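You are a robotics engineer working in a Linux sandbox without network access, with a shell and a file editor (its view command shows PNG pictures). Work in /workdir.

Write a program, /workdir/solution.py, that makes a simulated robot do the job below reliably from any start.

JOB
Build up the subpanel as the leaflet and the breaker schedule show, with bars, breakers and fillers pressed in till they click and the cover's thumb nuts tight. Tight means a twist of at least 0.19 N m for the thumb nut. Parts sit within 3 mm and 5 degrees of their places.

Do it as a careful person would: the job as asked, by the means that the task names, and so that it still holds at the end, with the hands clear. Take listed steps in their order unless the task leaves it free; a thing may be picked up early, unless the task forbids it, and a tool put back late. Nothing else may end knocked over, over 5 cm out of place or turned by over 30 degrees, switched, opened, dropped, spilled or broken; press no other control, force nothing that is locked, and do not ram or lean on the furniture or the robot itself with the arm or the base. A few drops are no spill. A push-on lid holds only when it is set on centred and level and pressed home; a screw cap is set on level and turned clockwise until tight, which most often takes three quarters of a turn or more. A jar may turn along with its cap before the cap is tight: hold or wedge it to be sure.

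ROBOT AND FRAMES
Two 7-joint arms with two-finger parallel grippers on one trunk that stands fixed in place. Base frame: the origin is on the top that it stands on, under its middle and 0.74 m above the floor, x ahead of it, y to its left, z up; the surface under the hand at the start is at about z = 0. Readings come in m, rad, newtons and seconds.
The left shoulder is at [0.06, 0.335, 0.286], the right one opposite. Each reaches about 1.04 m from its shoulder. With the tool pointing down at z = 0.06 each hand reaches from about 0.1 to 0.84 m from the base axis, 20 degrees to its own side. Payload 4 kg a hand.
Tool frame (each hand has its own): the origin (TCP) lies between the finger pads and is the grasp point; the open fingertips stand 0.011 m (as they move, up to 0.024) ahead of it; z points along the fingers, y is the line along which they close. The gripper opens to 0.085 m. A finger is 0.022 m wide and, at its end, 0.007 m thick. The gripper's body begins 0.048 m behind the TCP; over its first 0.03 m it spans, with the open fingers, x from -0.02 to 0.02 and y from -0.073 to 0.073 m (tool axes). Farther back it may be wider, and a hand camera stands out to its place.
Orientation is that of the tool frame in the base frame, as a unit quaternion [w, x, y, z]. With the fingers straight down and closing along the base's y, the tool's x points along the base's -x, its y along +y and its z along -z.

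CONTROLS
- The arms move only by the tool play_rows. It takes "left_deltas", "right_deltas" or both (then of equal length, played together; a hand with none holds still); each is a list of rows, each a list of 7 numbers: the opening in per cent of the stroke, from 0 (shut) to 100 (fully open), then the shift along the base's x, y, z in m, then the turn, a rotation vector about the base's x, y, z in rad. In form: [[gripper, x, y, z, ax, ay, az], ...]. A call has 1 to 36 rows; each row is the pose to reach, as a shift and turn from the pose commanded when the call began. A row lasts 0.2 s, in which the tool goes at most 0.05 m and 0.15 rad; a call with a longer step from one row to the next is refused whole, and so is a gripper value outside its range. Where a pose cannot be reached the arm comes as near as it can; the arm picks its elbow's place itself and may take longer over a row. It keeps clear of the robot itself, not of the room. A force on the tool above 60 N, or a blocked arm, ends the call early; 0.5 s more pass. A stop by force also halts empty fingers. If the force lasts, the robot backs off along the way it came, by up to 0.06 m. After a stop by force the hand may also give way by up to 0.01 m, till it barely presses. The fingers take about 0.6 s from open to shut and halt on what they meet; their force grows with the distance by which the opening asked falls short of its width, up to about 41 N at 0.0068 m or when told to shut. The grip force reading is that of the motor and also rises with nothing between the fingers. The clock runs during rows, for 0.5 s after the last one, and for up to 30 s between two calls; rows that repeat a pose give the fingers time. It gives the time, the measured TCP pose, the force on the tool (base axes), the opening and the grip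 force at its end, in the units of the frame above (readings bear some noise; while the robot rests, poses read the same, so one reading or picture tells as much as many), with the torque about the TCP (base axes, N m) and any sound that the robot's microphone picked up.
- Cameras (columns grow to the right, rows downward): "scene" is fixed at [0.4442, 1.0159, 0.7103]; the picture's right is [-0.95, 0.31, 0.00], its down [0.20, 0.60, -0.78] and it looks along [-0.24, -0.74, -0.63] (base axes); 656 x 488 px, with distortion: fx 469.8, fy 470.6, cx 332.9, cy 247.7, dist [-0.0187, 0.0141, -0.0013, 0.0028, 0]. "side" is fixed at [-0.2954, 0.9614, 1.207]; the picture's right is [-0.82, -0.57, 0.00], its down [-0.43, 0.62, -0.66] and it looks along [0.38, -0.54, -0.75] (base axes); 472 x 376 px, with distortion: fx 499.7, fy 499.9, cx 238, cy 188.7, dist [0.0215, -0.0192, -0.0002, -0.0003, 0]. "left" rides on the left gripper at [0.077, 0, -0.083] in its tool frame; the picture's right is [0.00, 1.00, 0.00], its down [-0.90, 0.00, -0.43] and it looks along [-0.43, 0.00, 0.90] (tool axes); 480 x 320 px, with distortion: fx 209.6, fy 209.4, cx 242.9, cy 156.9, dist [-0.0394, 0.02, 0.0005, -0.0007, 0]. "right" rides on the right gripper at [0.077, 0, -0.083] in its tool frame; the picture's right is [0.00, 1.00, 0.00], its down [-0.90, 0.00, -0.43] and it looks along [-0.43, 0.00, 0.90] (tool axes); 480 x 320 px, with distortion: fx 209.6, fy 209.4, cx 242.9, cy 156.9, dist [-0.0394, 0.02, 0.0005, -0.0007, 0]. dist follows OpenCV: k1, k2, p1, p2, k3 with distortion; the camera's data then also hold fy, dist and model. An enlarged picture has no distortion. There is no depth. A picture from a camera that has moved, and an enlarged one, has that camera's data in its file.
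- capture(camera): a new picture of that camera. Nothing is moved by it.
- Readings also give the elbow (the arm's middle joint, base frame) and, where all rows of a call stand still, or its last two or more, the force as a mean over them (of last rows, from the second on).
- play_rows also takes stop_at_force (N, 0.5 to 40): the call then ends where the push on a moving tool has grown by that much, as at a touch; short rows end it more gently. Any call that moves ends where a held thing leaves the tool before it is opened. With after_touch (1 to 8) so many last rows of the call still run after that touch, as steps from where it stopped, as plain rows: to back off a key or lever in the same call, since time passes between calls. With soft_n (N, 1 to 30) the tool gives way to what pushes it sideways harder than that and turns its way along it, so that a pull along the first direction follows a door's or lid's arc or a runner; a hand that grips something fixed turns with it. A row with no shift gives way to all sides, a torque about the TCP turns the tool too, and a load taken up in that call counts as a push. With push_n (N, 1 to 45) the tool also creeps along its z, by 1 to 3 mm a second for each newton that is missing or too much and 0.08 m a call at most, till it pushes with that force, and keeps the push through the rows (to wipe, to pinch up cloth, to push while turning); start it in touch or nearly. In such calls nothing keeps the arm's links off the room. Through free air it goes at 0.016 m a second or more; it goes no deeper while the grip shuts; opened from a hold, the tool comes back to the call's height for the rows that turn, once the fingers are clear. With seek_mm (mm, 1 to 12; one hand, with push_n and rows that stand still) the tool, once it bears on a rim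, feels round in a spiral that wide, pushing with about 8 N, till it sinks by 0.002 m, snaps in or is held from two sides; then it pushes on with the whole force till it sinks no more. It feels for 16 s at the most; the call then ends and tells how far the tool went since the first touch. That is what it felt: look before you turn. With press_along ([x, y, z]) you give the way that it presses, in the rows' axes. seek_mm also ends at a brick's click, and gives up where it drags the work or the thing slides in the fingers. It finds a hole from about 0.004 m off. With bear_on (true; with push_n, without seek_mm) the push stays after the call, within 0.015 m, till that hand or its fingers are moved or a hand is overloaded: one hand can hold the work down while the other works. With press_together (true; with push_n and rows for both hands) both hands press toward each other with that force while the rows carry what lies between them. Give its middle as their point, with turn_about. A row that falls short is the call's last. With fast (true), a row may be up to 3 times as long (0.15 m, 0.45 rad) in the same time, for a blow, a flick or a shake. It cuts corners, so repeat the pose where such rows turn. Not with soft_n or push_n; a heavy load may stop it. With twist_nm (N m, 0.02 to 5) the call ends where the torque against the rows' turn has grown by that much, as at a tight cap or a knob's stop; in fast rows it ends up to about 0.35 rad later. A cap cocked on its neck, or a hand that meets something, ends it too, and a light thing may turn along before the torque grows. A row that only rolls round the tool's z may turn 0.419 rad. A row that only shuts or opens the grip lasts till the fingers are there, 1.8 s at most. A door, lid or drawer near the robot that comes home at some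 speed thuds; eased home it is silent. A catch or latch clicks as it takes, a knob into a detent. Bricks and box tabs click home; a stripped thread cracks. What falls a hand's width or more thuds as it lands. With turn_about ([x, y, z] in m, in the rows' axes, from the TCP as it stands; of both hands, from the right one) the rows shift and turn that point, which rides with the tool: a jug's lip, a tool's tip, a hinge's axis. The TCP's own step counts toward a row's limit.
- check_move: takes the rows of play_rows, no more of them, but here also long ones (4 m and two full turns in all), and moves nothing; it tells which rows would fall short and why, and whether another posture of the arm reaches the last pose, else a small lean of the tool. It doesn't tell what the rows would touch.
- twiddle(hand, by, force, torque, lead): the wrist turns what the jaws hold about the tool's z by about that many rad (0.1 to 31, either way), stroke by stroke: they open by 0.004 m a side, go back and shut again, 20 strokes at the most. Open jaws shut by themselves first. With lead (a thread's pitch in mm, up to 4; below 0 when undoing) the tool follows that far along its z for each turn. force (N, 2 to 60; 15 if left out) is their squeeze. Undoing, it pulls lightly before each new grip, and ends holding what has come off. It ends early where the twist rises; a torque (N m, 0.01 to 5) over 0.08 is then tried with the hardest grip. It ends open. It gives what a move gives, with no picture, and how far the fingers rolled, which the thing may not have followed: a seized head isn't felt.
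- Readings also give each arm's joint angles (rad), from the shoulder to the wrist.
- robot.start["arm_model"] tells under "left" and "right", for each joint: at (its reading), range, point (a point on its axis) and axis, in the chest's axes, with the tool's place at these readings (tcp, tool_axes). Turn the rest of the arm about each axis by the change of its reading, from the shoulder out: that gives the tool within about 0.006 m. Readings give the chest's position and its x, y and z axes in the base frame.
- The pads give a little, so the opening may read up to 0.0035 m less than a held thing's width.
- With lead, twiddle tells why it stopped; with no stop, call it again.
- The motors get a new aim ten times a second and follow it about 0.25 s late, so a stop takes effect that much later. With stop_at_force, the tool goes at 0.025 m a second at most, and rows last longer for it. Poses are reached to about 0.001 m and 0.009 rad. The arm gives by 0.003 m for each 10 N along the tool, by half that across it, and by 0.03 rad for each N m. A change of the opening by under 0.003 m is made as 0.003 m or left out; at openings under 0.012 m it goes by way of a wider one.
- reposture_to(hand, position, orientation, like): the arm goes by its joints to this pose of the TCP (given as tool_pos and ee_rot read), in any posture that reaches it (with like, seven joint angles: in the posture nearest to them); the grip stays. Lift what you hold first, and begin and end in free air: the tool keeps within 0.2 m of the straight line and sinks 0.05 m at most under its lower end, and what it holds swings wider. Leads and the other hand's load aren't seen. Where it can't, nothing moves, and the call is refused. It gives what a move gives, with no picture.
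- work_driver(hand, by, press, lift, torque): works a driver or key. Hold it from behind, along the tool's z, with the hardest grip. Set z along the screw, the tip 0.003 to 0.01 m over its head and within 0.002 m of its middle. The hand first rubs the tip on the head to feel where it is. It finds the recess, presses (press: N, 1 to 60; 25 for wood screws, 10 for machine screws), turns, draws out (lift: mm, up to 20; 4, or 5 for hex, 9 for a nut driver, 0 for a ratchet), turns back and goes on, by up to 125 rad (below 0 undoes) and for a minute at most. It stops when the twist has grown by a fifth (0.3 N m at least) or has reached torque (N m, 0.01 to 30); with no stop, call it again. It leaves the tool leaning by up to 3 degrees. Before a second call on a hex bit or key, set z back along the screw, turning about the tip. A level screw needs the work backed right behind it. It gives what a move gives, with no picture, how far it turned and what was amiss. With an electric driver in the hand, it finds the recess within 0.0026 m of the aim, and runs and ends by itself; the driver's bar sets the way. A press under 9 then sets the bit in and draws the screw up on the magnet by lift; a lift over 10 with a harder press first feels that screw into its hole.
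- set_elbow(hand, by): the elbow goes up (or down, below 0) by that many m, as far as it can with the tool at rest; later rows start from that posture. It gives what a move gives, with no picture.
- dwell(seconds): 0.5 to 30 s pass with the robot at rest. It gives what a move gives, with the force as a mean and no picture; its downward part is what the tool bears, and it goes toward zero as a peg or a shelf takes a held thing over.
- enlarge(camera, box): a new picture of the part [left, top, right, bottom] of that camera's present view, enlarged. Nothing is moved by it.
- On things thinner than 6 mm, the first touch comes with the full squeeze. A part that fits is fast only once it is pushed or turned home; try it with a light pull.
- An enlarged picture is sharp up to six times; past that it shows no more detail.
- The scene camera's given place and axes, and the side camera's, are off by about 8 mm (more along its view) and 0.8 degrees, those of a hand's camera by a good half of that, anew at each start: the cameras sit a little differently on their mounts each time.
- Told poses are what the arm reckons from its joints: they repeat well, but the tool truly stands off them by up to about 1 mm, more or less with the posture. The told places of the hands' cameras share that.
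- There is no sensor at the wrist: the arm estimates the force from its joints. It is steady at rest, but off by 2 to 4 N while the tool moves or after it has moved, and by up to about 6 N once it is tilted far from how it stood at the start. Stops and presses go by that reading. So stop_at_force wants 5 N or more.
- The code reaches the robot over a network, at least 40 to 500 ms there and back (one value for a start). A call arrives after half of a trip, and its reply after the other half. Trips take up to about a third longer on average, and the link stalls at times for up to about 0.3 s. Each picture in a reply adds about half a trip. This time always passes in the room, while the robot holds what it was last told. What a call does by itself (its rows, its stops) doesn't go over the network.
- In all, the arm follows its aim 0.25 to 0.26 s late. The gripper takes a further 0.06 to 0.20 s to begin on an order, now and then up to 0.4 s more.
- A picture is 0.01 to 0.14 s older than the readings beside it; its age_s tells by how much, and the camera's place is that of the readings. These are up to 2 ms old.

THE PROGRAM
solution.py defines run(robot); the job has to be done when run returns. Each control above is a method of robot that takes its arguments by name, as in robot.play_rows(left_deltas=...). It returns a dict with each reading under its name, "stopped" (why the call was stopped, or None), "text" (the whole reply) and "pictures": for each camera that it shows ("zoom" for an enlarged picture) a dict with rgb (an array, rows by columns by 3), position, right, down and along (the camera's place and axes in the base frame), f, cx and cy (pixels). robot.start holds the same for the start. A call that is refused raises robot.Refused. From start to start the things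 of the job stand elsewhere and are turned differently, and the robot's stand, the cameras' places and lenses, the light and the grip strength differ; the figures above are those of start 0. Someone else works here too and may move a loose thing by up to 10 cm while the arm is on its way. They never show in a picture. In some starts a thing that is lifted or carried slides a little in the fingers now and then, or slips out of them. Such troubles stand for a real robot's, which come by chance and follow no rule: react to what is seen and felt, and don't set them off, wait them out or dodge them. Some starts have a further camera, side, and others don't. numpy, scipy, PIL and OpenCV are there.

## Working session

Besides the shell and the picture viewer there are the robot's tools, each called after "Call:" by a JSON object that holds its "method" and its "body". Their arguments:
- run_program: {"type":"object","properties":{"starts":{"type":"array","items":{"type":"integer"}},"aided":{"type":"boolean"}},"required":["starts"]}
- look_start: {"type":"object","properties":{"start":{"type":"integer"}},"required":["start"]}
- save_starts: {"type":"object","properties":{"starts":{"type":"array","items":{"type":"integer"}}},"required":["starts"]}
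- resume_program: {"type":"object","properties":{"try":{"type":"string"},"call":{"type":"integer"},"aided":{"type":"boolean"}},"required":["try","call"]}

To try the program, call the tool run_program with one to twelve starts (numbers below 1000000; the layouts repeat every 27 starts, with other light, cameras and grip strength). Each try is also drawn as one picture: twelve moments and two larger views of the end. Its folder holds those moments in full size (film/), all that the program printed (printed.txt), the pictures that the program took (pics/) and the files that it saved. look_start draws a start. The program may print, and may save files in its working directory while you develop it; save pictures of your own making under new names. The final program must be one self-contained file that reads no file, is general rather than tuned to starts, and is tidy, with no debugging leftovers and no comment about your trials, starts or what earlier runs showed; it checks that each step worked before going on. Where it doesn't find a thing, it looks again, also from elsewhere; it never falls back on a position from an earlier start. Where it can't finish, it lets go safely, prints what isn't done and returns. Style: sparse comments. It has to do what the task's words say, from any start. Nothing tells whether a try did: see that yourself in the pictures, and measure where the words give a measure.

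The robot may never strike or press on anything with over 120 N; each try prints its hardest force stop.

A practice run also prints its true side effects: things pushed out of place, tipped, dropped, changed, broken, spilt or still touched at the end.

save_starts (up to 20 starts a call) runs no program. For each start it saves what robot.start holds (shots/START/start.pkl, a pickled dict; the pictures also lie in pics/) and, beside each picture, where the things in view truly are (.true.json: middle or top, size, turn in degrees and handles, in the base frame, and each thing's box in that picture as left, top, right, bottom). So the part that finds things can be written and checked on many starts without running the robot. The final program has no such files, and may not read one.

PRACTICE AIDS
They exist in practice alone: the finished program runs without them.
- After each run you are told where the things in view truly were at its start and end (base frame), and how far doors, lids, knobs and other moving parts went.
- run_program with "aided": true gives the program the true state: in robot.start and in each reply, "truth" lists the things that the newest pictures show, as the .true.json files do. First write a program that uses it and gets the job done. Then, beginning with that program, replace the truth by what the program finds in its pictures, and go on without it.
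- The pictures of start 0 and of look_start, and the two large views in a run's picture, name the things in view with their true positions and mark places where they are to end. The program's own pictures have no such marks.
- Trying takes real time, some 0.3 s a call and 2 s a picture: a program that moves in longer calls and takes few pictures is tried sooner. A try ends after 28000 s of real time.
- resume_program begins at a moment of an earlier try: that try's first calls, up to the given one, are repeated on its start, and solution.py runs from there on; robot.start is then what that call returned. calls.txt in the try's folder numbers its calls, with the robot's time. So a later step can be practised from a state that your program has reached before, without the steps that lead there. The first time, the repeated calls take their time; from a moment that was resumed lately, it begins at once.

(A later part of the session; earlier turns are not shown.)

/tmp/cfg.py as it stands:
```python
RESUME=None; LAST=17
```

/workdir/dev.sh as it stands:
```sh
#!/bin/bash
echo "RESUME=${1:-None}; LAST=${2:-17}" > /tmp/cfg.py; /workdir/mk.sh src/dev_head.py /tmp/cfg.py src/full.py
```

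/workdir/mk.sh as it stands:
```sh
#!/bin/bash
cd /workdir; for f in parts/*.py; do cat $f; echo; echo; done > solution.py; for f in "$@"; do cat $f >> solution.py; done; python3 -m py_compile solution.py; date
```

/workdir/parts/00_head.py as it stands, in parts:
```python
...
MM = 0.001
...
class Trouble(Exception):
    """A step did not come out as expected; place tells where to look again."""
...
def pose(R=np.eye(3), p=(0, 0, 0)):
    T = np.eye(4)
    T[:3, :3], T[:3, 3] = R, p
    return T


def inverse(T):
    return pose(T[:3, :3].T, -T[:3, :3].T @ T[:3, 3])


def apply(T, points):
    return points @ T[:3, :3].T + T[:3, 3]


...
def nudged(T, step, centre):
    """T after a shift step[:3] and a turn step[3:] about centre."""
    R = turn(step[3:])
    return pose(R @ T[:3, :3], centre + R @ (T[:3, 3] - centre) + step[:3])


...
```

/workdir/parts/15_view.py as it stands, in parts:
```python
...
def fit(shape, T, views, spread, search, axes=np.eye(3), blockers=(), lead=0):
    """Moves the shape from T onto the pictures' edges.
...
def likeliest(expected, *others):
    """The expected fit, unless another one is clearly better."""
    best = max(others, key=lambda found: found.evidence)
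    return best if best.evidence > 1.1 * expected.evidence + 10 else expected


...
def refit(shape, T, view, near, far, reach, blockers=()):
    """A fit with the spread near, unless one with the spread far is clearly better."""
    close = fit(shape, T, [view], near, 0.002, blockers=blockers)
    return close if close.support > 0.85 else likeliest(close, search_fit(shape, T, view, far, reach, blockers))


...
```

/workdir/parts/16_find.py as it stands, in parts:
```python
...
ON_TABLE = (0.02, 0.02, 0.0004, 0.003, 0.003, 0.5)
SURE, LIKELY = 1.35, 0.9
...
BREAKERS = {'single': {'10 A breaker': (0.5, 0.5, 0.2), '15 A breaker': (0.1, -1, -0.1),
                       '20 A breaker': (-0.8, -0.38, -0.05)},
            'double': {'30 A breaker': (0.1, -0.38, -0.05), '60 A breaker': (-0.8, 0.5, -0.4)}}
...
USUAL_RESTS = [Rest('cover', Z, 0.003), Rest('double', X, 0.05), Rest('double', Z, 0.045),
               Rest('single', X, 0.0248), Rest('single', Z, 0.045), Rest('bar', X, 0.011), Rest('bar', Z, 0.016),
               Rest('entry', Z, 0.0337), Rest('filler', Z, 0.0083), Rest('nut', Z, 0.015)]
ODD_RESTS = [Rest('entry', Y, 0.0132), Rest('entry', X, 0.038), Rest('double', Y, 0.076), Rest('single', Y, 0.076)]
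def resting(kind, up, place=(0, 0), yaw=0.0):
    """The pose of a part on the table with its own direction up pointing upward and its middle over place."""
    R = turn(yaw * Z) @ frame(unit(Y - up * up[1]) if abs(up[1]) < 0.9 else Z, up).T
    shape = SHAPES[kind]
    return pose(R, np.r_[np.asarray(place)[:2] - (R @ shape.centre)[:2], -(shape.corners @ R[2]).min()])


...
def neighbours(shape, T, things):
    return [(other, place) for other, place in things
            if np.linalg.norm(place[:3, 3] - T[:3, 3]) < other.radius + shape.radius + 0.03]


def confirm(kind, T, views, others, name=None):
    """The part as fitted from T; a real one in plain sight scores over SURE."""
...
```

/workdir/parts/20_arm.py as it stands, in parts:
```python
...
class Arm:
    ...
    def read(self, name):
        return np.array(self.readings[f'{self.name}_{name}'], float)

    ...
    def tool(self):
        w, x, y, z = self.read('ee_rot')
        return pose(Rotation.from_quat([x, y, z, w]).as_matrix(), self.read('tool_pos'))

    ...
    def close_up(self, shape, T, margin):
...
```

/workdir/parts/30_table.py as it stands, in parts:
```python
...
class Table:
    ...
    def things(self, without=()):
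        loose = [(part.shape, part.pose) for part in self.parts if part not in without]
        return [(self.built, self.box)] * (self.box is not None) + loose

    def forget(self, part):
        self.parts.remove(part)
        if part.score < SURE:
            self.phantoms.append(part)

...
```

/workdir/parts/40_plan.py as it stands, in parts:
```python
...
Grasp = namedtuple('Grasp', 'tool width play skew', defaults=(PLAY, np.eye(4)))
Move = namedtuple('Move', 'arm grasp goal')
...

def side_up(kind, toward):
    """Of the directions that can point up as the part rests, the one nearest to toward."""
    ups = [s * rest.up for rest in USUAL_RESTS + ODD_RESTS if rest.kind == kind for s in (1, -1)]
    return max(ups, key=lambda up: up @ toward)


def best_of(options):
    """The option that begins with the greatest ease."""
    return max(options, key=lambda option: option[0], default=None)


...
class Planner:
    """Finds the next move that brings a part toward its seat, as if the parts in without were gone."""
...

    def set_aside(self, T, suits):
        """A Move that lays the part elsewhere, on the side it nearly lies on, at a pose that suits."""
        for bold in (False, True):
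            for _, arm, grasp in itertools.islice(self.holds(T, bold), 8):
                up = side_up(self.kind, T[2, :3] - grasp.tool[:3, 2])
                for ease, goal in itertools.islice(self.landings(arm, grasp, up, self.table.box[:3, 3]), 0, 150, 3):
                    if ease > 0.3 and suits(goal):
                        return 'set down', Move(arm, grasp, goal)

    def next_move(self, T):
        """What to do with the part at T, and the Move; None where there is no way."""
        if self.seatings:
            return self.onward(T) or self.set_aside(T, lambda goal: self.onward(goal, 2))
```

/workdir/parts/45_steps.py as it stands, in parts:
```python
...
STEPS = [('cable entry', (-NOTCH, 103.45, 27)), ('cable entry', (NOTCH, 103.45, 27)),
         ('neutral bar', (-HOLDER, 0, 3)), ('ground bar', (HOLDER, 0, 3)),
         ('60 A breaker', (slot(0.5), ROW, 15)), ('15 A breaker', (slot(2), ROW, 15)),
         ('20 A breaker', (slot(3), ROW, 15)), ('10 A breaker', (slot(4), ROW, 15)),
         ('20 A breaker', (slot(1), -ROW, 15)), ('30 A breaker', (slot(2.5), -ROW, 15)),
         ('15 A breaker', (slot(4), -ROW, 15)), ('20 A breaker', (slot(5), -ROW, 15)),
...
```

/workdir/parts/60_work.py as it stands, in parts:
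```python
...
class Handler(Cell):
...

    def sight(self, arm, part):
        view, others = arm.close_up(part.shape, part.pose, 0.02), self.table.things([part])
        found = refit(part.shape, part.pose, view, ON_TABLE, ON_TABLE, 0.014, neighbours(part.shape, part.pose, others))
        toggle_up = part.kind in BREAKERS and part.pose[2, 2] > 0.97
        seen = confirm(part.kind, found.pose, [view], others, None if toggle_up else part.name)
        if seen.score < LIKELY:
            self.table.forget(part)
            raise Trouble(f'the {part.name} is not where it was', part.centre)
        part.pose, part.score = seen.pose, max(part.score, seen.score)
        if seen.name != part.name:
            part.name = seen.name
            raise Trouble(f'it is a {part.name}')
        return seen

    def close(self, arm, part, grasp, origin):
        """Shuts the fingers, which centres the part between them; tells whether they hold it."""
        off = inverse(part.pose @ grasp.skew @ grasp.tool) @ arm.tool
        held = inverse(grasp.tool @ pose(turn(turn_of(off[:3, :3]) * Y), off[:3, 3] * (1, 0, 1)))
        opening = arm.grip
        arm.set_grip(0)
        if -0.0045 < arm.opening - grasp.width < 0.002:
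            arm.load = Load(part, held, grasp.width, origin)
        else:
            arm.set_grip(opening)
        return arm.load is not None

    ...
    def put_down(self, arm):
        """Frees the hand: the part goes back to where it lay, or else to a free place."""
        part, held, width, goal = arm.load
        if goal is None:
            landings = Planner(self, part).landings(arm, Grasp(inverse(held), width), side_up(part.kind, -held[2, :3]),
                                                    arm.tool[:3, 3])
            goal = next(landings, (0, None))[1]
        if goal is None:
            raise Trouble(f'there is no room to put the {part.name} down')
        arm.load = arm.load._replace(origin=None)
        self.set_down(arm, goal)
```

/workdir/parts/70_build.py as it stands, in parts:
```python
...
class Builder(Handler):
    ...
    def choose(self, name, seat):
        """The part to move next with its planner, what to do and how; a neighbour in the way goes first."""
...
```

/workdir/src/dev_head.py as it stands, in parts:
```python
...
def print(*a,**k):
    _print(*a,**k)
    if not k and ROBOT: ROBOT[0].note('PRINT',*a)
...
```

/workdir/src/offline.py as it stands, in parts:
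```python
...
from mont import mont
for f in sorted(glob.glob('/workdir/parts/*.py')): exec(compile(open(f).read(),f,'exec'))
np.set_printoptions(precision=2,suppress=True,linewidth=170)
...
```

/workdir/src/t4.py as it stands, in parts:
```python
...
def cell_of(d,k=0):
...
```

View /workdir/v/a.png

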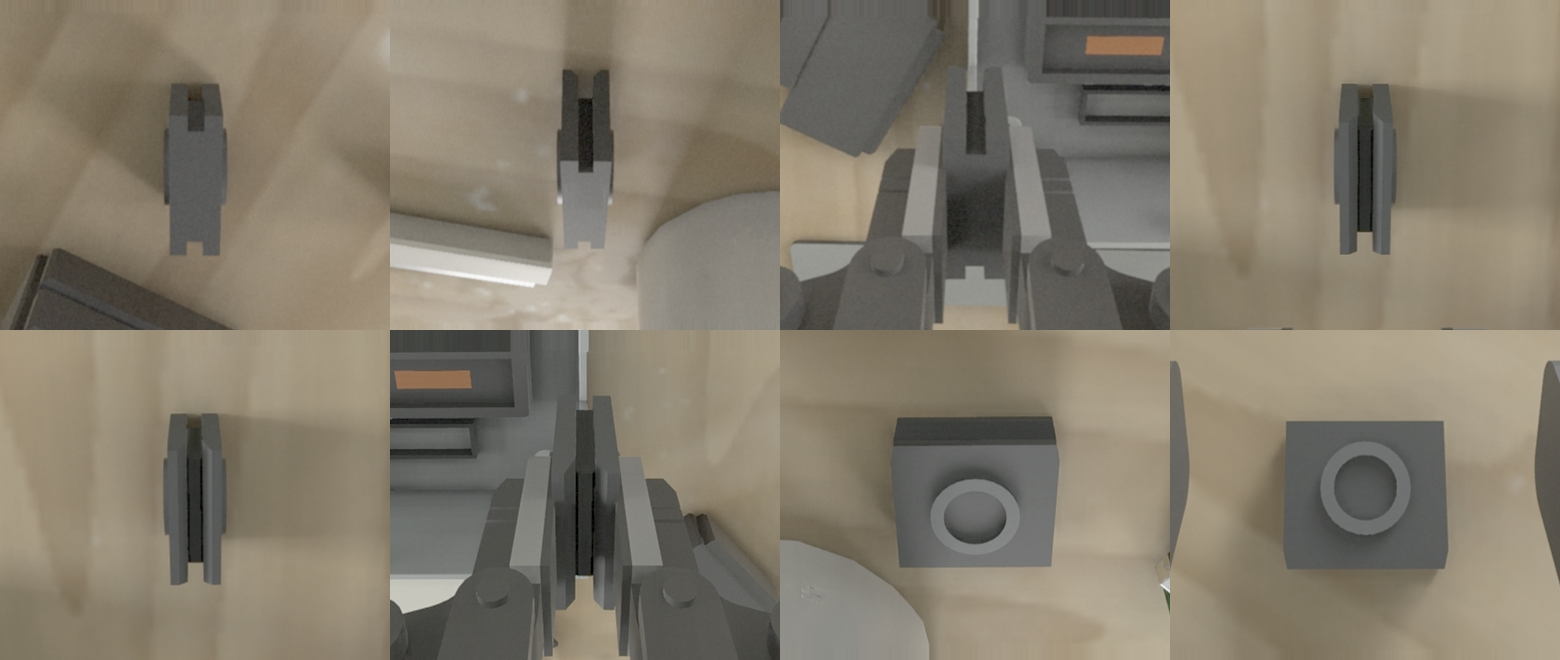

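```bash
cd /workdir && cat > /tmp/sub.py <<'EOF'
def sub(f,a,b,n=1):
    f='/workdir/parts/'+f+'.py' if '/' not in f else f
    s=open(f).read(); assert s.count(a)>=1,(f,a); open(f,'w').write(s.replace(a,b) if n==0 else s.replace(a,b,n))
def cut(f,a,b,new):
    f='/workdir/parts/'+f+'.py' if '/' not in f else f
    s=open(f).read(); i=s.index(a); j=s.index(b,i+1) if b else len(s); open(f,'w').write(s[:i]+new+s[j:])
EOF
cp /tmp/sub.py src/sub.py; python3 - <<'EOF'
exec(open('/workdir/src/sub.py').read())
cut('60_work','    def sight(','    def close(','''    def sight(self, arm, part):
        """Takes a close look at the part, which may also tell its rating or which end is which."""
        shape, others = part.shape, self.table.things([part])
        view, blockers = arm.close_up(shape, part.pose, 0.02), neighbours(shape, part.pose, others)
        found = first = refit(shape, part.pose, view, ON_TABLE, ON_TABLE, 0.014, blockers)
        if part.kind in ('entry', 'nut'):
            flipped = nudged(found.pose, np.r_[0, 0, 0, np.pi * found.pose[:3, 1]], apply(found.pose, shape.centre))
            found = likeliest(found, fit(shape, flipped, [view], ON_TABLE, 0.002, blockers=blockers))
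        name = None if part.kind in BREAKERS and part.pose[2, 2] > 0.97 else part.name
        seen = confirm(part.kind, found.pose, [view], others, name)
        if seen.score < LIKELY:
            self.table.forget(part)
            raise Trouble(f'the {part.name} is not where it was', part.centre)
        mistaken = seen.name != part.name or found is not first
        part.name, part.pose, part.score = seen.name, seen.pose, max(part.score, seen.score)
        if mistaken:
            raise Trouble('it is not as it seemed from afar')
        return seen

''')
cut('40_plan','    def set_aside(','    def next_move(','''    def set_aside(self, T, suits):
        """A Move that lays the part elsewhere at a pose that suits, if need be on another side."""
        for bold, up in itertools.product((False, True), sides_up(self.kind, T[2, :3])[:3]):
            holds = (hold for hold in self.holds(T, bold) if -hold[2].tool[:3, 2] @ up > 0.55)
            for _, arm, grasp in itertools.islice(holds, 8):
                for ease, goal in itertools.islice(self.landings(arm, grasp, up, self.table.box[:3, 3]), 0, 150, 3):
                    if ease > 0.3 and suits(goal):
                        return 'set down', Move(arm, grasp, goal)

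''')
cut('40_plan','def side_up(','def best_of(','''def sides_up(kind, toward):
    """The directions that may point up as the part is set down, the nearest to toward first."""
    ups = [s * rest.up for rest in USUAL_RESTS + ODD_RESTS if rest.kind == kind for s in (1, -1)]
    return sorted((up for up in ups if up[2] > -0.9), key=lambda up: -up @ toward)


''')
sub('60_work',"""            landings = Planner(self, part).landings(arm, Grasp(inverse(held), width), side_up(part.kind, -held[2, :3]),
                                                    arm.tool[:3, 3])
""","""            up = sides_up(part.kind, -held[2, :3])[0]
            landings = Planner(self, part).landings(arm, Grasp(inverse(held), width), up, arm.tool[:3, 3])
""")
EOF
cat > src/t10.py <<'EOF'
exec(open('/workdir/src/t4.py').read().rsplit('if __name__',1)[0])
c=cell_of('runs/022_start25',1)
p=[p for p in c.table.parts if p.kind=='entry'][0]
for up in (-Z,X,Y):
  for yaw in (0,1,2):
    p.pose=resting('entry',up,(0.124,0.075),yaw); t=time.time(); s=''
    for i in range(6):
        part,P,act,mv=c.choose('cable entry',pose(p=np.array(STEPS[1][1])*MM)); s+=f' {act} {mv.goal[2,:3].round()}'
        if act=='seat': break
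        part.pose=mv.goal
    print(up,yaw,s,round(time.time()-t))
EOF
OMP_NUM_THREADS=1 timeout 570 python3 src/t10.py; ./dev.sh
```

```text
[-0. -0. -1.] 0  set down [1. 0. 0.] set down [0. 1. 0.] set down [0. 0. 1.] seat [ 0. -0.  1.] 44
[-0. -0. -1.] 1  set down [0. 1. 0.] set down [0. 0. 1.] seat [ 0. -0.  1.] 11
[-0. -0. -1.] 2  set down [ 0. -1.  0.] set down [0. 0. 1.] seat [ 0. -0.  1.] 14
[1. 0. 0.] 0  set down [1. 0. 0.] set down [0. 0. 1.] seat [ 0. -0.  1.] 4
[1. 0. 0.] 1  set down [1. 0. 0.] set down [0. 0. 1.] seat [ 0. -0.  1.] 4
[1. 0. 0.] 2  set down [1. 0. 0.] set down [0. 0. 1.] seat [ 0. -0.  1.] 3
[0. 1. 0.] 0  set down [0. 1. 0.] set down [0. 0. 1.] seat [ 0. -0.  1.] 3
[0. 1. 0.] 1  set down [0. 0. 1.] seat [ 0. -0.  1.] 2
[0. 1. 0.] 2  set down [0. 1. 0.] set down [0. 0. 1.] seat [ 0. -0.  1.] 3
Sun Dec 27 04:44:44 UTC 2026
```

Call:
{"method": "run_program", "body": {"starts": [27,30,31,32,34,35,36,40,42,43,45,46], "aided": true}}

```text
start 27: the program ran to its end; ended at 1779 s after 639 calls; force stops 0; side effects: none; picture: runs/023_start27/film.png
truly, at the start (base frame, m): cable entry middle [0.186, 0.512, 0.017], turned 34.0 degrees; cable entry middle [0.36, 0.561, 0.017], turned -59.0 degrees; subpanel cover middle [0.378, 0.378, 0.016], turned 174.0 degrees; double breaker middle [0.291, -0.302, 0.025], turned -112.0 degrees; single breaker middle [0.317, -0.181, 0.012], turned 3.0 degrees; single breaker middle [0.163, 0.063, 0.012], turned 106.0 degrees; single breaker middle [0.397, -0.086, 0.012], turned 85.0 degrees; single breaker middle [0.5, -0.319, 0.012], turned -124.0 degrees; double breaker middle [0.421, -0.249, 0.025], turned -90.0 degrees; single breaker middle [0.072, -0.096, 0.012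], turned -169.0 degrees; single breaker middle [0.554, -0.161, 0.012], turned 35.0 degrees; neutral bar middle [0.119, 0.215, 0.007], turned 105.0 degrees; ground bar middle [0.501, -0.04, 0.007], turned 150.0 degrees; filler plate middle [0.101, -0.238, 0.012], turned 63.0 degrees; thumb nut middle [0.168, -0.025, 0.008], turned -75.0 degrees; filler plate middle [0.297, -0.087, 0.012], turned 96.0 degrees
truly, at the end (base frame, m): cable entry middle [0.424, 0.17, 0.044], turned -90.0 degrees; cable entry middle [0.423, 0.07, 0.044], turned 90.0 degrees; subpanel cover middle [0.321, 0.12, 0.077], turned -90.0 degrees; double breaker middle [0.359, 0.171, 0.051], turned -90.0 degrees; single breaker middle [0.281, 0.082, 0.051], turned -90.0 degrees; single breaker middle [0.359, 0.107, 0.051], turned -90.0 degrees; single breaker middle [0.359, 0.082, 0.051], turned -90.0 degrees; single breaker middle [0.281, 0.056, 0.051], turned 90.0 degrees; double breaker middle [0.281, 0.12, 0.051], turned -90.0 degrees; single breaker middle [0.359, 0.133, 0.051], turned -90.0 degrees; single breaker middle [0.281, 0.158, 0.051], turned -90.0 degrees; ground bar middle [0.32, 0.022, 0.015], turned -90.0 degrees; filler plate middle [0.281, 0.183, 0.07], turned -90.0 degrees; thumb nut middle [0.32, 0.241, 0.071], turned -177.0 degrees; filler plate middle [0.36, 0.056, 0.07], turned -90.0 degrees; thumb nut middle [0.32, -0.001, 0.071], turned 153.0 degrees
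Trouble with the 15 A breaker: the 15 A breaker slipped out of the fingers
Trouble with the 20 A breaker: the 20 A breaker slipped out of the fingers
Trouble with the 20 A breaker: the 20 A breaker slipped out of the fingers
The subpanel is built up.

start 30: the program ran to its end; ended at 1962 s after 691 calls; force stops 0; side effects: none; picture: runs/023_start30/film.png
truly, at the start (base frame, m): cable entry middle [0.249, 0.039, 0.017], turned 7.0 degrees; cable entry middle [0.394, 0.007, 0.017], turned -35.0 degrees; subpanel cover middle [0.353, -0.16, 0.016], turned -180.0 degrees; double breaker middle [0.236, -0.775, 0.025], turned -171.0 degrees; single breaker middle [0.349, -0.787, 0.012], turned 5.0 degrees; single breaker middle [0.097, -0.668, 0.012], turned 136.0 degrees; single breaker middle [0.006, -0.848, 0.012], turned 171.0 degrees; single breaker middle [0.081, -0.472, 0.012], turned 87.0 degrees; double breaker middle [0.213, -0.662, 0.025], turned -54.0 degrees; single breaker middle [0.44, -0.548, 0.012], turned 122.0 degrees; single breaker middle [0.446, -0.325, 0.012], turned 5.0 degrees; neutral bar middle [0.039, -0.138, 0.007], turned 11.0 degrees; ground bar middle [0.353, -0.641, 0.007], turned 105.0 degrees; filler plate middle [0.452, -0.849, 0.012], turned 71.0 degrees; thumb nut middle [0.038, -0.769, 0.008], turned -37.0 degrees; filler plate middle [0.272, -0.867, 0.012], turned -118.0 degrees
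truly, at the end (base frame, m): cable entry middle [0.373, -0.48, 0.044], turned -89.0 degrees; cable entry middle [0.374, -0.38, 0.044], turned 90.0 degrees; subpanel cover middle [0.269, -0.431, 0.077], turned 90.0 degrees; double breaker middle [0.309, -0.379, 0.051], turned -90.0 degrees; single breaker middle [0.231, -0.468, 0.051], turned -90.0 degrees; single breaker middle [0.231, -0.494, 0.051], turned -90.0 degrees; single breaker middle [0.309, -0.468, 0.051], turned -90.0 degrees; single breaker middle [0.309, -0.443, 0.051], turned -90.0 degrees; double breaker middle [0.231, -0.43, 0.051], turned -90.0 degrees; single breaker middle [0.309, -0.417, 0.051], turned -90.0 degrees; single breaker middle [0.231, -0.392, 0.051], turned 90.0 degrees; neutral bar middle [0.27, -0.332, 0.015], turned -90.0 degrees; ground bar middle [0.27, -0.528, 0.016], turned 90.0 degrees; filler plate middle [0.23, -0.367, 0.07], turned 90.0 degrees; thumb nut middle [0.27, -0.551, 0.071], turned -103.0 degrees; filler plate middle [0.308, -0.494, 0.07], turned 90.0 degrees
Trouble with the ground bar: the fingers missed the ground bar
Trouble with the 20 A breaker: a pose is out of the left arm's reach
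The subpanel is built up.

start 31: the program ran to its end; ended at 1845 s after 664 calls; force stops 0; side effects: none; picture: runs/023_start31/film.png
truly, at the start (base frame, m): cable entry middle [0.074, -0.116, 0.017], turned -57.0 degrees; cable entry middle [0.161, -0.264, 0.017], turned 75.0 degrees; subpanel cover middle [0.371, -0.223, 0.016], turned -93.0 degrees; double breaker middle [0.323, -0.71, 0.025], turned -74.0 degrees; single breaker middle [0.065, -0.894, 0.012], turned 93.0 degrees; single breaker middle [0.212, -0.86, 0.012], turned -5.0 degrees; single breaker middle [0.602, -0.877, 0.012], turned 62.0 degrees; single breaker middle [0.046, -0.671, 0.012], turned -19.0 degrees; double breaker middle [0.486, -0.804, 0.036], turned -98.0 degrees; single breaker middle [0.41, -0.919, 0.012], turned -35.0 degrees; single breaker middle [0.478, -0.549, 0.012], turned 158.0 degrees; neutral bar middle [0.151, -0.478, 0.007], turned -9.0 degrees; ground bar middle [0.163, -0.652, 0.007], turned -9.0 degrees; filler plate middle [0.472, -0.651, 0.012], turned 131.0 degrees; thumb nut middle [0.383, -0.808, 0.008], turned 5.0 degrees; filler plate middle [0.31, -0.798, 0.012], turned 178.0 degrees
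truly, at the end (base frame, m): cable entry middle [0.424, -0.58, 0.044], turned 90.0 degrees; cable entry middle [0.424, -0.48, 0.044], turned -89.0 degrees; subpanel cover middle [0.319, -0.53, 0.077], turned 90.0 degrees; double breaker middle [0.359, -0.479, 0.051], turned -90.0 degrees; single breaker middle [0.281, -0.568, 0.051], turned -90.0 degrees; single breaker middle [0.281, -0.593, 0.051], turned -90.0 degrees; single breaker middle [0.359, -0.568, 0.051], turned -90.0 degrees; single breaker middle [0.281, -0.492, 0.051], turned -90.0 degrees; double breaker middle [0.281, -0.53, 0.051], turned 90.0 degrees; single breaker middle [0.359, -0.517, 0.051], turned -90.0 degrees; single breaker middle [0.359, -0.543, 0.051], turned -90.0 degrees; neutral bar middle [0.32, -0.432, 0.015], turned -90.0 degrees; ground bar middle [0.32, -0.628, 0.015], turned -90.0 degrees; filler plate middle [0.358, -0.593, 0.07], turned -89.0 degrees; thumb nut middle [0.32, -0.409, 0.071], turned -146.0 degrees; filler plate middle [0.28, -0.466, 0.07], turned 90.0 degrees
The subpanel is built up.

start 32: the program ran to its end; ended at 588 s after 191 calls; force stops 0; side effects: none; picture: runs/023_start32/film.png
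truly, at the start (base frame, m): cable entry middle [0.165, -0.282, 0.017], turned -172.0 degrees; cable entry middle [0.152, -0.235, 0.017], turned 152.0 degrees; subpanel cover middle [0.372, -0.126, 0.016], turned -180.0 degrees; double breaker middle [0.113, -0.829, 0.025], turned 27.0 degrees; single breaker middle [0.137, -0.631, 0.012], turned -81.0 degrees; single breaker middle [0.16, -0.504, 0.012], turned -166.0 degrees; single breaker middle [0.378, -0.732, 0.012], turned 87.0 degrees; single breaker middle [0.27, -0.62, 0.012], turned 64.0 degrees; double breaker middle [0.029, -0.549, 0.025], turned -26.0 degrees; single breaker middle [0.427, -0.639, 0.012], turned 76.0 degrees; single breaker middle [0.495, -0.583, 0.012], turned 126.0 degrees; neutral bar middle [0.073, -0.085, 0.007], turned 177.0 degrees; ground bar middle [0.454, -0.823, 0.007], turned 121.0 degrees; filler plate middle [0.478, -0.416, 0.012], turned 85.0 degrees; thumb nut middle [0.181, -0.418, 0.008], turned -21.0 degrees; filler plate middle [0.362, -0.818, 0.012], turned -148.0 degrees
truly, at the end (base frame, m): cable entry middle [0.424, -0.33, 0.044], turned 90.0 degrees; cable entry middle [0.424, -0.43, 0.044], turned -90.0 degrees; subpanel cover middle [0.372, -0.126, 0.016], turned -180.0 degrees; double breaker middle [0.113, -0.829, 0.025], turned 27.0 degrees; single breaker middle [0.137, -0.631, 0.012], turned -81.0 degrees; single breaker middle [0.16, -0.504, 0.012], turned -166.0 degrees; single breaker middle [0.378, -0.732, 0.012], turned 87.0 degrees; single breaker middle [0.27, -0.62, 0.012], turned 64.0 degrees; double breaker middle [0.029, -0.549, 0.025], turned -26.0 degrees; single breaker middle [0.427, -0.639, 0.012], turned 76.0 degrees; single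 breaker middle [0.495, -0.583, 0.012], turned 126.0 degrees; neutral bar middle [0.318, 0.0, 0.007], turned -91.0 degrees; ground bar middle [0.454, -0.823, 0.007], turned 121.0 degrees; filler plate middle [0.478, -0.416, 0.012], turned 85.0 degrees; thumb nut middle [0.181, -0.418, 0.008], turned -21.0 degrees; filler plate middle [0.362, -0.818, 0.012], turned -148.0 degrees
Trouble with the cable entry: a pose is out of the left arm's reach
Trouble with the neutral bar: the neutral bar slipped out of the fingers
Trouble with the neutral bar: there is no way to take the neutral bar
Trouble with the neutral bar: there is no way to take the neutral bar
Trouble with the neutral bar: there is no way to take the neutral bar
Trouble with the neutral bar: there is no way to take the neutral bar
Trouble with the neutral bar: there is no way to take the neutral bar
Not done: neutral bar, ground bar, 60 A breaker, 15 A breaker, 20 A breaker, 10 A breaker, 20 A breaker, 30 A breaker, 15 A breaker, 20 A breaker, cover, filler, filler, thumb nut, thumb nut

start 34: the program crashed; ended at 2451 s after 853 calls; force stops 0; side effects: none; picture: runs/023_start34/film.png
truly, at the start (base frame, m): cable entry middle [0.233, 0.578, 0.017], turned -21.0 degrees; cable entry middle [0.206, 0.314, 0.017], turned -136.0 degrees; subpanel cover middle [0.402, 0.406, 0.016], turned 178.0 degrees; double breaker middle [0.331, -0.208, 0.025], turned 89.0 degrees; single breaker middle [0.113, -0.108, 0.012], turned 54.0 degrees; single breaker middle [0.463, -0.367, 0.012], turned 119.0 degrees; single breaker middle [0.32, -0.089, 0.012], turned -118.0 degrees; single breaker middle [0.477, 0.077, 0.012], turned -35.0 degrees; double breaker middle [0.442, -0.18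, 0.025], turned -31.0 degrees; single breaker middle [0.327, -0.324, 0.012], turned -112.0 degrees; single breaker middle [0.483, -0.074, 0.012], turned 134.0 degrees; neutral bar middle [0.056, 0.199, 0.007], turned -103.0 degrees; ground bar middle [0.153, 0.152, 0.007], turned 19.0 degrees; filler plate middle [0.245, -0.206, 0.012], turned 126.0 degrees; thumb nut middle [0.086, -0.251, 0.008], turned 22.0 degrees; filler plate middle [0.55, -0.218, 0.012], turned -127.0 degrees
truly, at the end (base frame, m): cable entry middle [0.424, 0.07, 0.044], turned 91.0 degrees; cable entry middle [0.424, 0.17, 0.044], turned -90.0 degrees; subpanel cover middle [0.402, 0.406, 0.016], turned 178.0 degrees; double breaker middle [0.359, 0.171, 0.051], turned -90.0 degrees; single breaker middle [0.28, 0.107, 0.053], turned -90.0 degrees; single breaker middle [0.463, -0.367, 0.012], turned 119.0 degrees; single breaker middle [0.327, -0.091, 0.012], turned -122.0 degrees; single breaker middle [0.192, 0.194, 0.035], turned -3.0 degrees; double breaker middle [0.442, -0.18, 0.025], turned -31.0 degrees; single breaker middle [0.359, 0.133, 0.051], turned 90.0 degrees; single breaker middle [0.359, 0.107, 0.051], turned -91.0 degrees; neutral bar middle [0.32, 0.218, 0.015], turned -90.0 degrees; ground bar middle [0.32, 0.022, 0.015], turned -90.0 degrees; filler plate middle [0.245, -0.206, 0.012], turned 126.0 degrees; thumb nut middle [0.086, -0.251, 0.008], turned 22.0 degrees; filler plate middle [0.55, -0.218, 0.012], turned -127.0 degrees
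Trouble with the 15 A breaker: the 15 A breaker slipped out of the fingers
Trouble with the 15 A breaker: the 15 A breaker slipped out of the fingers
Trouble with the 20 A breaker: the 20 A breaker slipped out of the fingers
Trouble with the 20 A breaker: the 20 A breaker slipped out of the fingers
Trouble with the 20 A breaker: the 20 A breaker does not go into its seat
Trouble with the 20 A breaker: the 20 A breaker does not go into its seat
Trouble with the 20 A breaker: the 20 A breaker does not go into its seat
Trouble with the 20 A breaker: the 20 A breaker slipped out of the fingers
Trouble with the 20 A breaker: the 20 A breaker slipped out of the fingers
Trouble with the 20 A breaker: the 20 A breaker is not where it was
Trouble with the 20 A breaker: the fingers missed the 20 A breaker
Trouble with the 20 A breaker: the 20 A breaker is not where it was
Traceback (most recent call last):
  File "solution.py", line 1873, in run
    try: _run(robot)
         ~~~~^^^^^^^
  File "solution.py", line 1744, in run
    while open_steps and builder.install(*open_steps[0]):
                         ~~~~~~~~~~~~~~~^^^^^^^^^^^^^^^^
  File "solution.py", line 1871, in step
    k=ALL.index((name,place)); save_state(c,k); robot.note('STEP',k,name); return install(name,place)
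                               ~~~~~~~~~~^^^^^
  File "solution.py", line 1802, in save_state
    pickle.dump(st,gzip.open(f'state_{tag}.pkl','wb',1)); robot.note('STATE',tag,'at call',robot.n)
    ~~~~~~~~~~~^^^^^^^^^^^^^^^^^^^^^^^^^^^^^^^^^^^^^^^^^
_pickle.PicklingError: Can't pickle <class '<run_path>.Part'>: import of module '<run_path>' failed

start 35: the program ran to its end; ended at 1846 s after 660 calls; force stops 0; side effects: none; picture: runs/023_start35/film.png
truly, at the start (base frame, m): cable entry middle [0.18, -0.208, 0.017], turned 63.0 degrees; cable entry middle [0.243, -0.016, 0.017], turned 115.0 degrees; subpanel cover middle [0.399, 0.056, 0.016], turned 94.0 degrees; double breaker middle [0.276, -0.722, 0.025], turned 168.0 degrees; single breaker middle [0.501, -0.294, 0.012], turned -163.0 degrees; single breaker middle [0.308, -0.461, 0.012], turned 118.0 degrees; single breaker middle [0.132, -0.583, 0.012], turned 76.0 degrees; single breaker middle [0.299, -0.591, 0.012], turned 23.0 degrees; double breaker middle [0.096, -0.467, 0.025], turned -164.0 degrees; single breaker middle [0.494, -0.635, 0.012], turned 176.0 degrees; single breaker middle [0.454, -0.498, 0.012], turned 59.0 degrees; neutral bar middle [0.075, -0.091, 0.007], turned 91.0 degrees; ground bar middle [0.217, -0.568, 0.007], turned 2.0 degrees; filler plate middle [0.421, -0.75, 0.012], turned 28.0 degrees; thumb nut middle [0.122, -0.278, 0.008], turned -100.0 degrees; filler plate middle [0.408, -0.657, 0.012], turned 168.0 degrees
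truly, at the end (base frame, m): cable entry middle [0.424, -0.23, 0.044], turned -91.0 degrees; cable entry middle [0.424, -0.33, 0.044], turned -90.0 degrees; subpanel cover middle [0.32, -0.279, 0.077], turned -90.0 degrees; double breaker middle [0.359, -0.229, 0.051], turned -90.0 degrees; single breaker middle [0.359, -0.267, 0.051], turned -90.0 degrees; single breaker middle [0.359, -0.293, 0.051], turned -90.0 degrees; single breaker middle [0.359, -0.318, 0.051], turned -90.0 degrees; single breaker middle [0.281, -0.343, 0.051], turned -90.0 degrees; double breaker middle [0.281, -0.28, 0.051], turned 90.0 degrees; single breaker middle [0.281, -0.318, 0.051], turned 90.0 degrees; single breaker middle [0.281, -0.242, 0.051], turned 91.0 degrees; neutral bar middle [0.32, -0.182, 0.015], turned 90.0 degrees; ground bar middle [0.32, -0.378, 0.015], turned -90.0 degrees; filler plate middle [0.281, -0.215, 0.07], turned -91.0 degrees; thumb nut middle [0.122, -0.278, 0.008], turned -100.0 degrees; filler plate middle [0.358, -0.343, 0.07], turned -90.0 degrees
Trouble with the 60 A breaker: a pose is out of the right arm's reach
Trouble with the thumb nut: a pose is out of the left arm's reach
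Trouble with the thumb nut: a pose is out of the left arm's reach
Trouble with the thumb nut: a pose is out of the left arm's reach
Trouble with the thumb nut: a pose is out of the left arm's reach
Trouble with the thumb nut: there is no way to take the thumb nut
Trouble with the thumb nut: a pose is out of the left arm's reach
Trouble with the thumb nut: the fingers missed the thumb nut
Trouble with the thumb nut: the left arm was stopped: stopped in row 1 (left hand): the arm was blocked (hand on the robot's body); the commanded pose is now the measured one
Trouble with the thumb nut: the left arm was stopped: stopped in row 1 (left hand): the arm was blocked (hand on the robot's body); the commanded pose is now the measured one
Trouble with the thumb nut: the left arm was stopped: stopped in row 1 (left hand): the arm was blocked (hand on the robot's body); the commanded pose is now the measured one
Trouble with the thumb nut: the left arm was stopped: stopped in row 1 (left hand): the arm was blocked (hand on the robot's body); the commanded pose is now the measured one
Trouble with the thumb nut: the left arm was stopped: stopped in row 1 (left hand): the arm was blocked (hand on the robot's body); the commanded pose is now the measured one
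Trouble: the left arm was stopped: stopped in row 1 (left hand): the arm was blocked (hand on the robot's body); the commanded pose is now the measured one
Not done: thumb nut

start 36: the program ran to its end; ended at 766 s after 177 calls; force stops 0; side effects: none; picture: runs/023_start36/film.png
truly, at the start (base frame, m): cable entry middle [0.084, 0.034, 0.017], turned -65.0 degrees; cable entry middle [0.248, 0.056, 0.017], turned 13.0 degrees; subpanel cover middle [0.422, 0.012, 0.016], turned -95.0 degrees; double breaker middle [0.563, -0.71, 0.025], turned 134.0 degrees; single breaker middle [0.12, -0.22, 0.012], turned 102.0 degrees; single breaker middle [0.108, -0.543, 0.012], turned -4.0 degrees; single breaker middle [0.306, -0.559, 0.012], turned -7.0 degrees; single breaker middle [0.386, -0.452, 0.012], turned 93.0 degrees; double breaker middle [0.502, -0.331, 0.025], turned 132.0 degrees; single breaker middle [0.434, -0.588, 0.012], turned -25.0 degrees; single breaker middle [0.16, -0.415, 0.012], turned -148.0 degrees; neutral bar middle [0.197, -0.066, 0.007], turned -44.0 degrees; ground bar middle [0.228, -0.576, 0.007], turned -176.0 degrees; filler plate middle [0.114, -0.703, 0.012], turned -69.0 degrees; thumb nut middle [0.264, -0.462, 0.008], turned -153.0 degrees; filler plate middle [0.257, -0.724, 0.012], turned 125.0 degrees
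truly, at the end (base frame, m): cable entry middle [0.424, -0.23, 0.044], turned 90.0 degrees; cable entry middle [0.24, -0.382, 0.01], turned -90.0 degrees; subpanel cover middle [0.422, 0.012, 0.016], turned -95.0 degrees; double breaker middle [0.563, -0.71, 0.025], turned 134.0 degrees; single breaker middle [0.12, -0.22, 0.012], turned 102.0 degrees; single breaker middle [0.108, -0.543, 0.012], turned -4.0 degrees; single breaker middle [0.306, -0.559, 0.012], turned -7.0 degrees; single breaker middle [0.386, -0.452, 0.012], turned 93.0 degrees; double breaker middle [0.502, -0.331, 0.025], turned 132.0 degrees; single breaker middle [0.434, -0.588, 0.012], turned -25.0 degrees; single breaker middle [0.16, -0.415, 0.012], turned -148.0 degrees; neutral bar middle [0.197, -0.066, 0.007], turned -44.0 degrees; ground bar middle [0.228, -0.576, 0.007], turned -176.0 degrees; filler plate middle [0.114, -0.703, 0.012], turned -69.0 degrees; thumb nut middle [0.264, -0.462, 0.008], turned -153.0 degrees; filler plate middle [0.257, -0.724, 0.012], turned 125.0 degrees
Trouble with the cable entry: the cable entry slipped out of the fingers
Trouble with the cable entry: the cable entry is not where it was
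Trouble with the cable entry: there is no way to take the cable entry
Trouble with the cable entry: there is no way to take the cable entry
Trouble with the cable entry: there is no way to take the cable entry
Trouble with the cable entry: there is no way to take the cable entry
Trouble with the cable entry: there is no way to take the cable entry
Not done: cable entry, neutral bar, ground bar, 60 A breaker, 15 A breaker, 20 A breaker, 10 A breaker, 20 A breaker, 30 A breaker, 15 A breaker, 20 A breaker, cover, filler, filler, thumb nut, thumb nut

start 40: the program ran to its end; ended at 1301 s after 426 calls; force stops 0; side effects: none; picture: runs/023_start40/film.png
truly, at the start (base frame, m): cable entry middle [0.387, 0.309, 0.017], turned 39.0 degrees; cable entry middle [0.475, 0.215, 0.017], turned -169.0 degrees; subpanel cover middle [0.391, 0.468, 0.016], turned 172.0 degrees; double breaker middle [0.463, -0.073, 0.025], turned 112.0 degrees; single breaker middle [0.372, -0.292, 0.012], turned 88.0 degrees; single breaker middle [0.179, -0.169, 0.012], turned -155.0 degrees; single breaker middle [0.26, -0.127, 0.012], turned -174.0 degrees; single breaker middle [0.367, -0.187, 0.012], turned 2.0 degrees; double breaker middle [0.457, -0.378, 0.025], turned 72.0 degrees; single breaker middle [0.58, -0.245, 0.012], turned 33.0 degrees; single breaker middle [0.351, -0.052, 0.012], turned -169.0 degrees; neutral bar middle [0.192, 0.293, 0.007], turned 150.0 degrees; ground bar middle [0.116, 0.073, 0.007], turned 166.0 degrees; filler plate middle [0.281, -0.29, 0.012], turned 71.0 degrees; thumb nut middle [0.449, -0.257, 0.008], turned 133.0 degrees; filler plate middle [0.19, -0.341, 0.012], turned 146.0 degrees
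truly, at the end (base frame, m): cable entry middle [0.424, 0.07, 0.044], turned -90.0 degrees; cable entry middle [0.424, 0.17, 0.044], turned 90.0 degrees; subpanel cover middle [0.391, 0.468, 0.016], turned 172.0 degrees; double breaker middle [0.463, -0.073, 0.025], turned 112.0 degrees; single breaker middle [0.372, -0.292, 0.012], turned 88.0 degrees; single breaker middle [0.179, -0.169, 0.012], turned -155.0 degrees; single breaker middle [0.26, -0.127, 0.012], turned -174.0 degrees; single breaker middle [0.367, -0.187, 0.012], turned 2.0 degrees; double breaker middle [0.457, -0.378, 0.025], turned 72.0 degrees; single breaker middle [0.58, -0.245, 0.012], turned 33.0 degrees; single breaker middle [0.351, -0.052, 0.012], turned -169.0 degrees; neutral bar middle [0.32, 0.218, 0.015], turned 90.0 degrees; ground bar middle [0.32, 0.022, 0.015], turned -90.0 degrees; filler plate middle [0.281, -0.29, 0.012], turned 71.0 degrees; thumb nut middle [0.449, -0.257, 0.008], turned 133.0 degrees; filler plate middle [0.19, -0.341, 0.012], turned 146.0 degrees
Trouble with the 60 A breaker: the 60 A breaker is not where it was
Trouble with the 60 A breaker: no 60 A breaker is seen
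Trouble with the 60 A breaker: no 60 A breaker is seen
Trouble with the 60 A breaker: no 60 A breaker is seen
Trouble with the 60 A breaker: the 60 A breaker is not where it was
Trouble with the 60 A breaker: no 60 A breaker is seen
Trouble with the 60 A breaker: no 60 A breaker is seen
Not done: 60 A breaker, 15 A breaker, 20 A breaker, 10 A breaker, 20 A breaker, 30 A breaker, 15 A breaker, 20 A breaker, cover, filler, filler, thumb nut, thumb nut

start 42: the program ran to its end; ended at 1150 s after 387 calls; force stops 0; side effects: none; picture: runs/023_start42/film.png
truly, at the start (base frame, m): cable entry middle [0.232, 0.058, 0.017], turned -142.0 degrees; cable entry middle [0.077, 0.047, 0.017], turned -3.0 degrees; subpanel cover middle [0.43, 0.02, 0.016], turned 93.0 degrees; double breaker middle [0.489, -0.363, 0.025], turned 94.0 degrees; single breaker middle [0.123, -0.431, 0.012], turned -9.0 degrees; single breaker middle [0.527, -0.637, 0.012], turned 22.0 degrees; single breaker middle [0.299, -0.599, 0.012], turned 64.0 degrees; single breaker middle [0.098, -0.573, 0.012], turned -32.0 degrees; double breaker middle [0.406, -0.576, 0.025], turned -175.0 degrees; single breaker middle [0.467, -0.478, 0.012], turned 49.0 degrees; single breaker middle [0.303, -0.475, 0.012], turned -21.0 degrees; neutral bar middle [0.131, -0.043, 0.007], turned -61.0 degrees; ground bar middle [0.147, -0.179, 0.007], turned 156.0 degrees; filler plate middle [0.125, -0.75, 0.012], turned 66.0 degrees; thumb nut middle [0.13, -0.274, 0.008], turned 56.0 degrees; filler plate middle [0.394, -0.669, 0.012], turned 144.0 degrees
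truly, at the end (base frame, m): cable entry middle [0.424, -0.23, 0.044], turned -90.0 degrees; cable entry middle [0.424, -0.33, 0.044], turned 90.0 degrees; subpanel cover middle [0.43, 0.02, 0.016], turned 93.0 degrees; double breaker middle [0.489, -0.363, 0.025], turned 94.0 degrees; single breaker middle [0.123, -0.431, 0.012], turned -9.0 degrees; single breaker middle [0.527, -0.637, 0.012], turned 22.0 degrees; single breaker middle [0.299, -0.599, 0.012], turned 64.0 degrees; single breaker middle [0.098, -0.573, 0.012], turned -32.0 degrees; double breaker middle [0.406, -0.576, 0.025], turned -175.0 degrees; single breaker middle [0.467, -0.478, 0.012], turned 49.0 degrees; single breaker middle [0.303, -0.475, 0.012], turned -21.0 degrees; neutral bar middle [0.32, -0.182, 0.015], turned -90.0 degrees; ground bar middle [0.309, -0.397, 0.012], turned 90.0 degrees; filler plate middle [0.125, -0.75, 0.012], turned 66.0 degrees; thumb nut middle [0.13, -0.274, 0.008], turned 56.0 degrees; filler plate middle [0.394, -0.669, 0.012], turned 144.0 degrees
Trouble with the ground bar: the ground bar slipped out of the fingers
Trouble with the ground bar: no ground bar is seen
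Trouble with the ground bar: no ground bar is seen
Trouble with the ground bar: no ground bar is seen
Trouble with the ground bar: no ground bar is seen
Trouble with the ground bar: no ground bar is seen
Not done: ground bar, 60 A breaker, 15 A breaker, 20 A breaker, 10 A breaker, 20 A breaker, 30 A breaker, 15 A breaker, 20 A breaker, cover, filler, filler, thumb nut, thumb nut

start 43: the program ran to its end; ended at 1781 s after 724 calls; force stops 0; side effects: none; picture: runs/023_start43/film.png
truly, at the start (base frame, m): cable entry middle [0.185, -0.189, 0.017], turned -108.0 degrees; cable entry middle [0.153, -0.354, 0.017], turned -25.0 degrees; subpanel cover middle [0.403, -0.305, 0.016], turned 84.0 degrees; double breaker middle [0.539, -0.916, 0.025], turned -43.0 degrees; single breaker middle [0.498, -0.784, 0.012], turned -86.0 degrees; single breaker middle [0.041, -0.913, 0.012], turned -151.0 degrees; single breaker middle [0.022, -0.799, 0.012], turned 79.0 degrees; single breaker middle [0.219, -0.844, 0.012], turned 119.0 degrees; double breaker middle [0.421, -1.011, 0.025], turned 74.0 degrees; single breaker middle [0.337, -0.792, 0.012], turned -58.0 degrees; single breaker middle [0.213, -0.765, 0.012], turned -74.0 degrees; neutral bar middle [0.11, -0.466, 0.007], turned -81.0 degrees; ground bar middle [0.114, -0.582, 0.007], turned -174.0 degrees; filler plate middle [0.293, -0.911, 0.012], turned 34.0 degrees; thumb nut middle [0.241, -1.024, 0.008], turned 40.0 degrees; filler plate middle [0.449, -0.918, 0.012], turned 168.0 degrees
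truly, at the end (base frame, m): cable entry middle [0.424, -0.63, 0.044], turned 90.0 degrees; cable entry middle [0.424, -0.53, 0.044], turned 91.0 degrees; subpanel cover middle [0.32, -0.58, 0.077], turned -90.0 degrees; double breaker middle [0.359, -0.529, 0.051], turned -90.0 degrees; single breaker middle [0.281, -0.618, 0.051], turned 90.0 degrees; single breaker middle [0.281, -0.643, 0.051], turned 90.0 degrees; single breaker middle [0.359, -0.618, 0.051], turned -90.0 degrees; single breaker middle [0.281, -0.542, 0.051], turned -90.0 degrees; double breaker middle [0.281, -0.58, 0.051], turned -90.0 degrees; single breaker middle [0.359, -0.567, 0.051], turned -90.0 degrees; single breaker middle [0.359, -0.593, 0.051], turned -90.0 degrees; neutral bar middle [0.32, -0.482, 0.015], turned 90.0 degrees; ground bar middle [0.32, -0.678, 0.015], turned -90.0 degrees; filler plate middle [0.359, -0.644, 0.07], turned -90.0 degrees; thumb nut middle [0.32, -0.701, 0.071], turned -110.0 degrees; filler plate middle [0.281, -0.517, 0.07], turned 90.0 degrees
Trouble with the neutral bar: the fingers missed the neutral bar
Trouble with the thumb nut: the fingers missed the thumb nut
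The subpanel is built up.

start 45: the program ran to its end; ended at 1637 s after 675 calls; force stops 0; side effects: none; picture: runs/023_start45/film.png
truly, at the start (base frame, m): cable entry middle [0.122, -0.068, 0.017], turned 9.0 degrees; cable entry middle [0.173, -0.36, 0.017], turned 24.0 degrees; subpanel cover middle [0.368, -0.267, 0.016], turned 176.0 degrees; double breaker middle [0.494, -0.801, 0.036], turned -106.0 degrees; single breaker middle [0.116, -0.843, 0.012], turned 120.0 degrees; single breaker middle [0.172, -0.451, 0.012], turned 167.0 degrees; single breaker middle [0.348, -0.766, 0.012], turned -138.0 degrees; single breaker middle [0.126, -0.67, 0.012], turned -133.0 degrees; double breaker middle [0.445, -0.894, 0.025], turned -101.0 degrees; single breaker middle [0.391, -1.006, 0.012], turned 154.0 degrees; single breaker middle [0.475, -0.682, 0.012], turned -60.0 degrees; neutral bar middle [0.287, -0.088, 0.007], turned -17.0 degrees; ground bar middle [0.503, -0.553, 0.007], turned 25.0 degrees; filler plate middle [0.21, -0.963, 0.012], turned -122.0 degrees; thumb nut middle [0.577, -0.931, 0.008], turned -121.0 degrees; filler plate middle [0.254, -0.872, 0.012], turned -82.0 degrees
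truly, at the end (base frame, m): cable entry middle [0.424, -0.58, 0.044], turned -90.0 degrees; cable entry middle [0.424, -0.48, 0.044], turned -90.0 degrees; subpanel cover middle [0.368, -0.267, 0.016], turned 176.0 degrees; double breaker middle [0.359, -0.479, 0.052], turned 90.0 degrees; single breaker middle [0.312, -0.615, 0.039], turned -78.0 degrees; single breaker middle [0.197, -0.791, 0.012], turned -60.0 degrees; single breaker middle [0.318, -0.79, 0.036], turned 30.0 degrees; single breaker middle [0.359, -0.543, 0.052], turned -90.0 degrees; double breaker middle [0.445, -0.894, 0.025], turned -101.0 degrees; single breaker middle [0.359, -0.517, 0.052], turned -90.0 degrees; single breaker middle [0.076, -0.791, 0.012], turned 120.0 degrees; neutral bar middle [0.32, -0.432, 0.015], turned -90.0 degrees; ground bar middle [0.32, -0.628, 0.016], turned -90.0 degrees; filler plate middle [0.21, -0.963, 0.012], turned -122.0 degrees; thumb nut middle [0.577, -0.931, 0.008], turned -121.0 degrees; filler plate middle [0.254, -0.872, 0.012], turned -82.0 degrees
Trouble with the 15 A breaker: the 15 A breaker slipped out of the fingers
Trouble with the 10 A breaker: the 10 A breaker does not go into its seat
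Trouble with the 10 A breaker: the 10 A breaker does not go into its seat
Trouble with the 10 A breaker: the 10 A breaker does not go into its seat
Trouble with the 10 A breaker: the 10 A breaker does not go into its seat
Trouble with the 10 A breaker: the 10 A breaker does not go into its seat
Not done: 10 A breaker, 20 A breaker, 30 A breaker, 15 A breaker, 20 A breaker, cover, filler, filler, thumb nut, thumb nut

start 46: the program ran to its end; ended at 451 s after 224 calls; force stops 0; side effects: none; picture: runs/023_start46/film.png
truly, at the start (base frame, m): cable entry middle [0.246, -0.08, 0.017], turned -106.0 degrees; cable entry middle [0.058, -0.507, 0.017], turned 152.0 degrees; subpanel cover middle [0.345, -0.262, 0.016], turned -179.0 degrees; double breaker middle [0.402, -0.76, 0.025], turned -89.0 degrees; single breaker middle [0.44, -0.642, 0.012], turned -16.0 degrees; single breaker middle [-0.014, -0.686, 0.012], turned -101.0 degrees; single breaker middle [0.092, -0.888, 0.012], turned -156.0 degrees; single breaker middle [0.206, -0.74, 0.012], turned 137.0 degrees; double breaker middle [0.482, -0.903, 0.025], turned 139.0 degrees; single breaker middle [0.206, -1.038, 0.012], turned 96.0 degrees; single breaker middle [0.439, -0.444, 0.012], turned -165.0 degrees; neutral bar middle [0.101, -0.156, 0.007], turned -122.0 degrees; ground bar middle [0.393, -0.641, 0.007], turned 7.0 degrees; filler plate middle [0.11, -0.756, 0.012], turned -67.0 degrees; thumb nut middle [0.094, -0.561, 0.008], turned -65.0 degrees; filler plate middle [0.21, -0.89, 0.012], turned 29.0 degrees
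truly, at the end (base frame, m): cable entry middle [0.373, -0.58, 0.044], turned 90.0 degrees; cable entry middle [0.374, -0.48, 0.044], turned -90.0 degrees; subpanel cover middle [0.345, -0.262, 0.016], turned -179.0 degrees; double breaker middle [0.402, -0.76, 0.025], turned -89.0 degrees; single breaker middle [0.44, -0.642, 0.012], turned -16.0 degrees; single breaker middle [-0.014, -0.686, 0.012], turned -101.0 degrees; single breaker middle [0.092, -0.888, 0.012], turned -156.0 degrees; single breaker middle [0.206, -0.74, 0.012], turned 137.0 degrees; double breaker middle [0.482, -0.903, 0.025], turned 139.0 degrees; single breaker middle [0.206, -1.038, 0.012], turned 96.0 degrees; single breaker middle [0.439, -0.444, 0.012], turned -165.0 degrees; neutral bar middle [0.273, -0.432, 0.018], turned -90.0 degrees; ground bar middle [0.393, -0.641, 0.007], turned 7.0 degrees; filler plate middle [0.11, -0.756, 0.012], turned -67.0 degrees; thumb nut middle [0.094, -0.561, 0.008], turned -65.0 degrees; filler plate middle [0.21, -0.89, 0.012], turned 29.0 degrees
Trouble with the neutral bar: the fingers missed the neutral bar
Not done: neutral bar, ground bar, 60 A breaker, 15 A breaker, 20 A breaker, 10 A breaker, 20 A breaker, 30 A breaker, 15 A breaker, 20 A breaker, cover, filler, filler, thumb nut, thumb nut
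```

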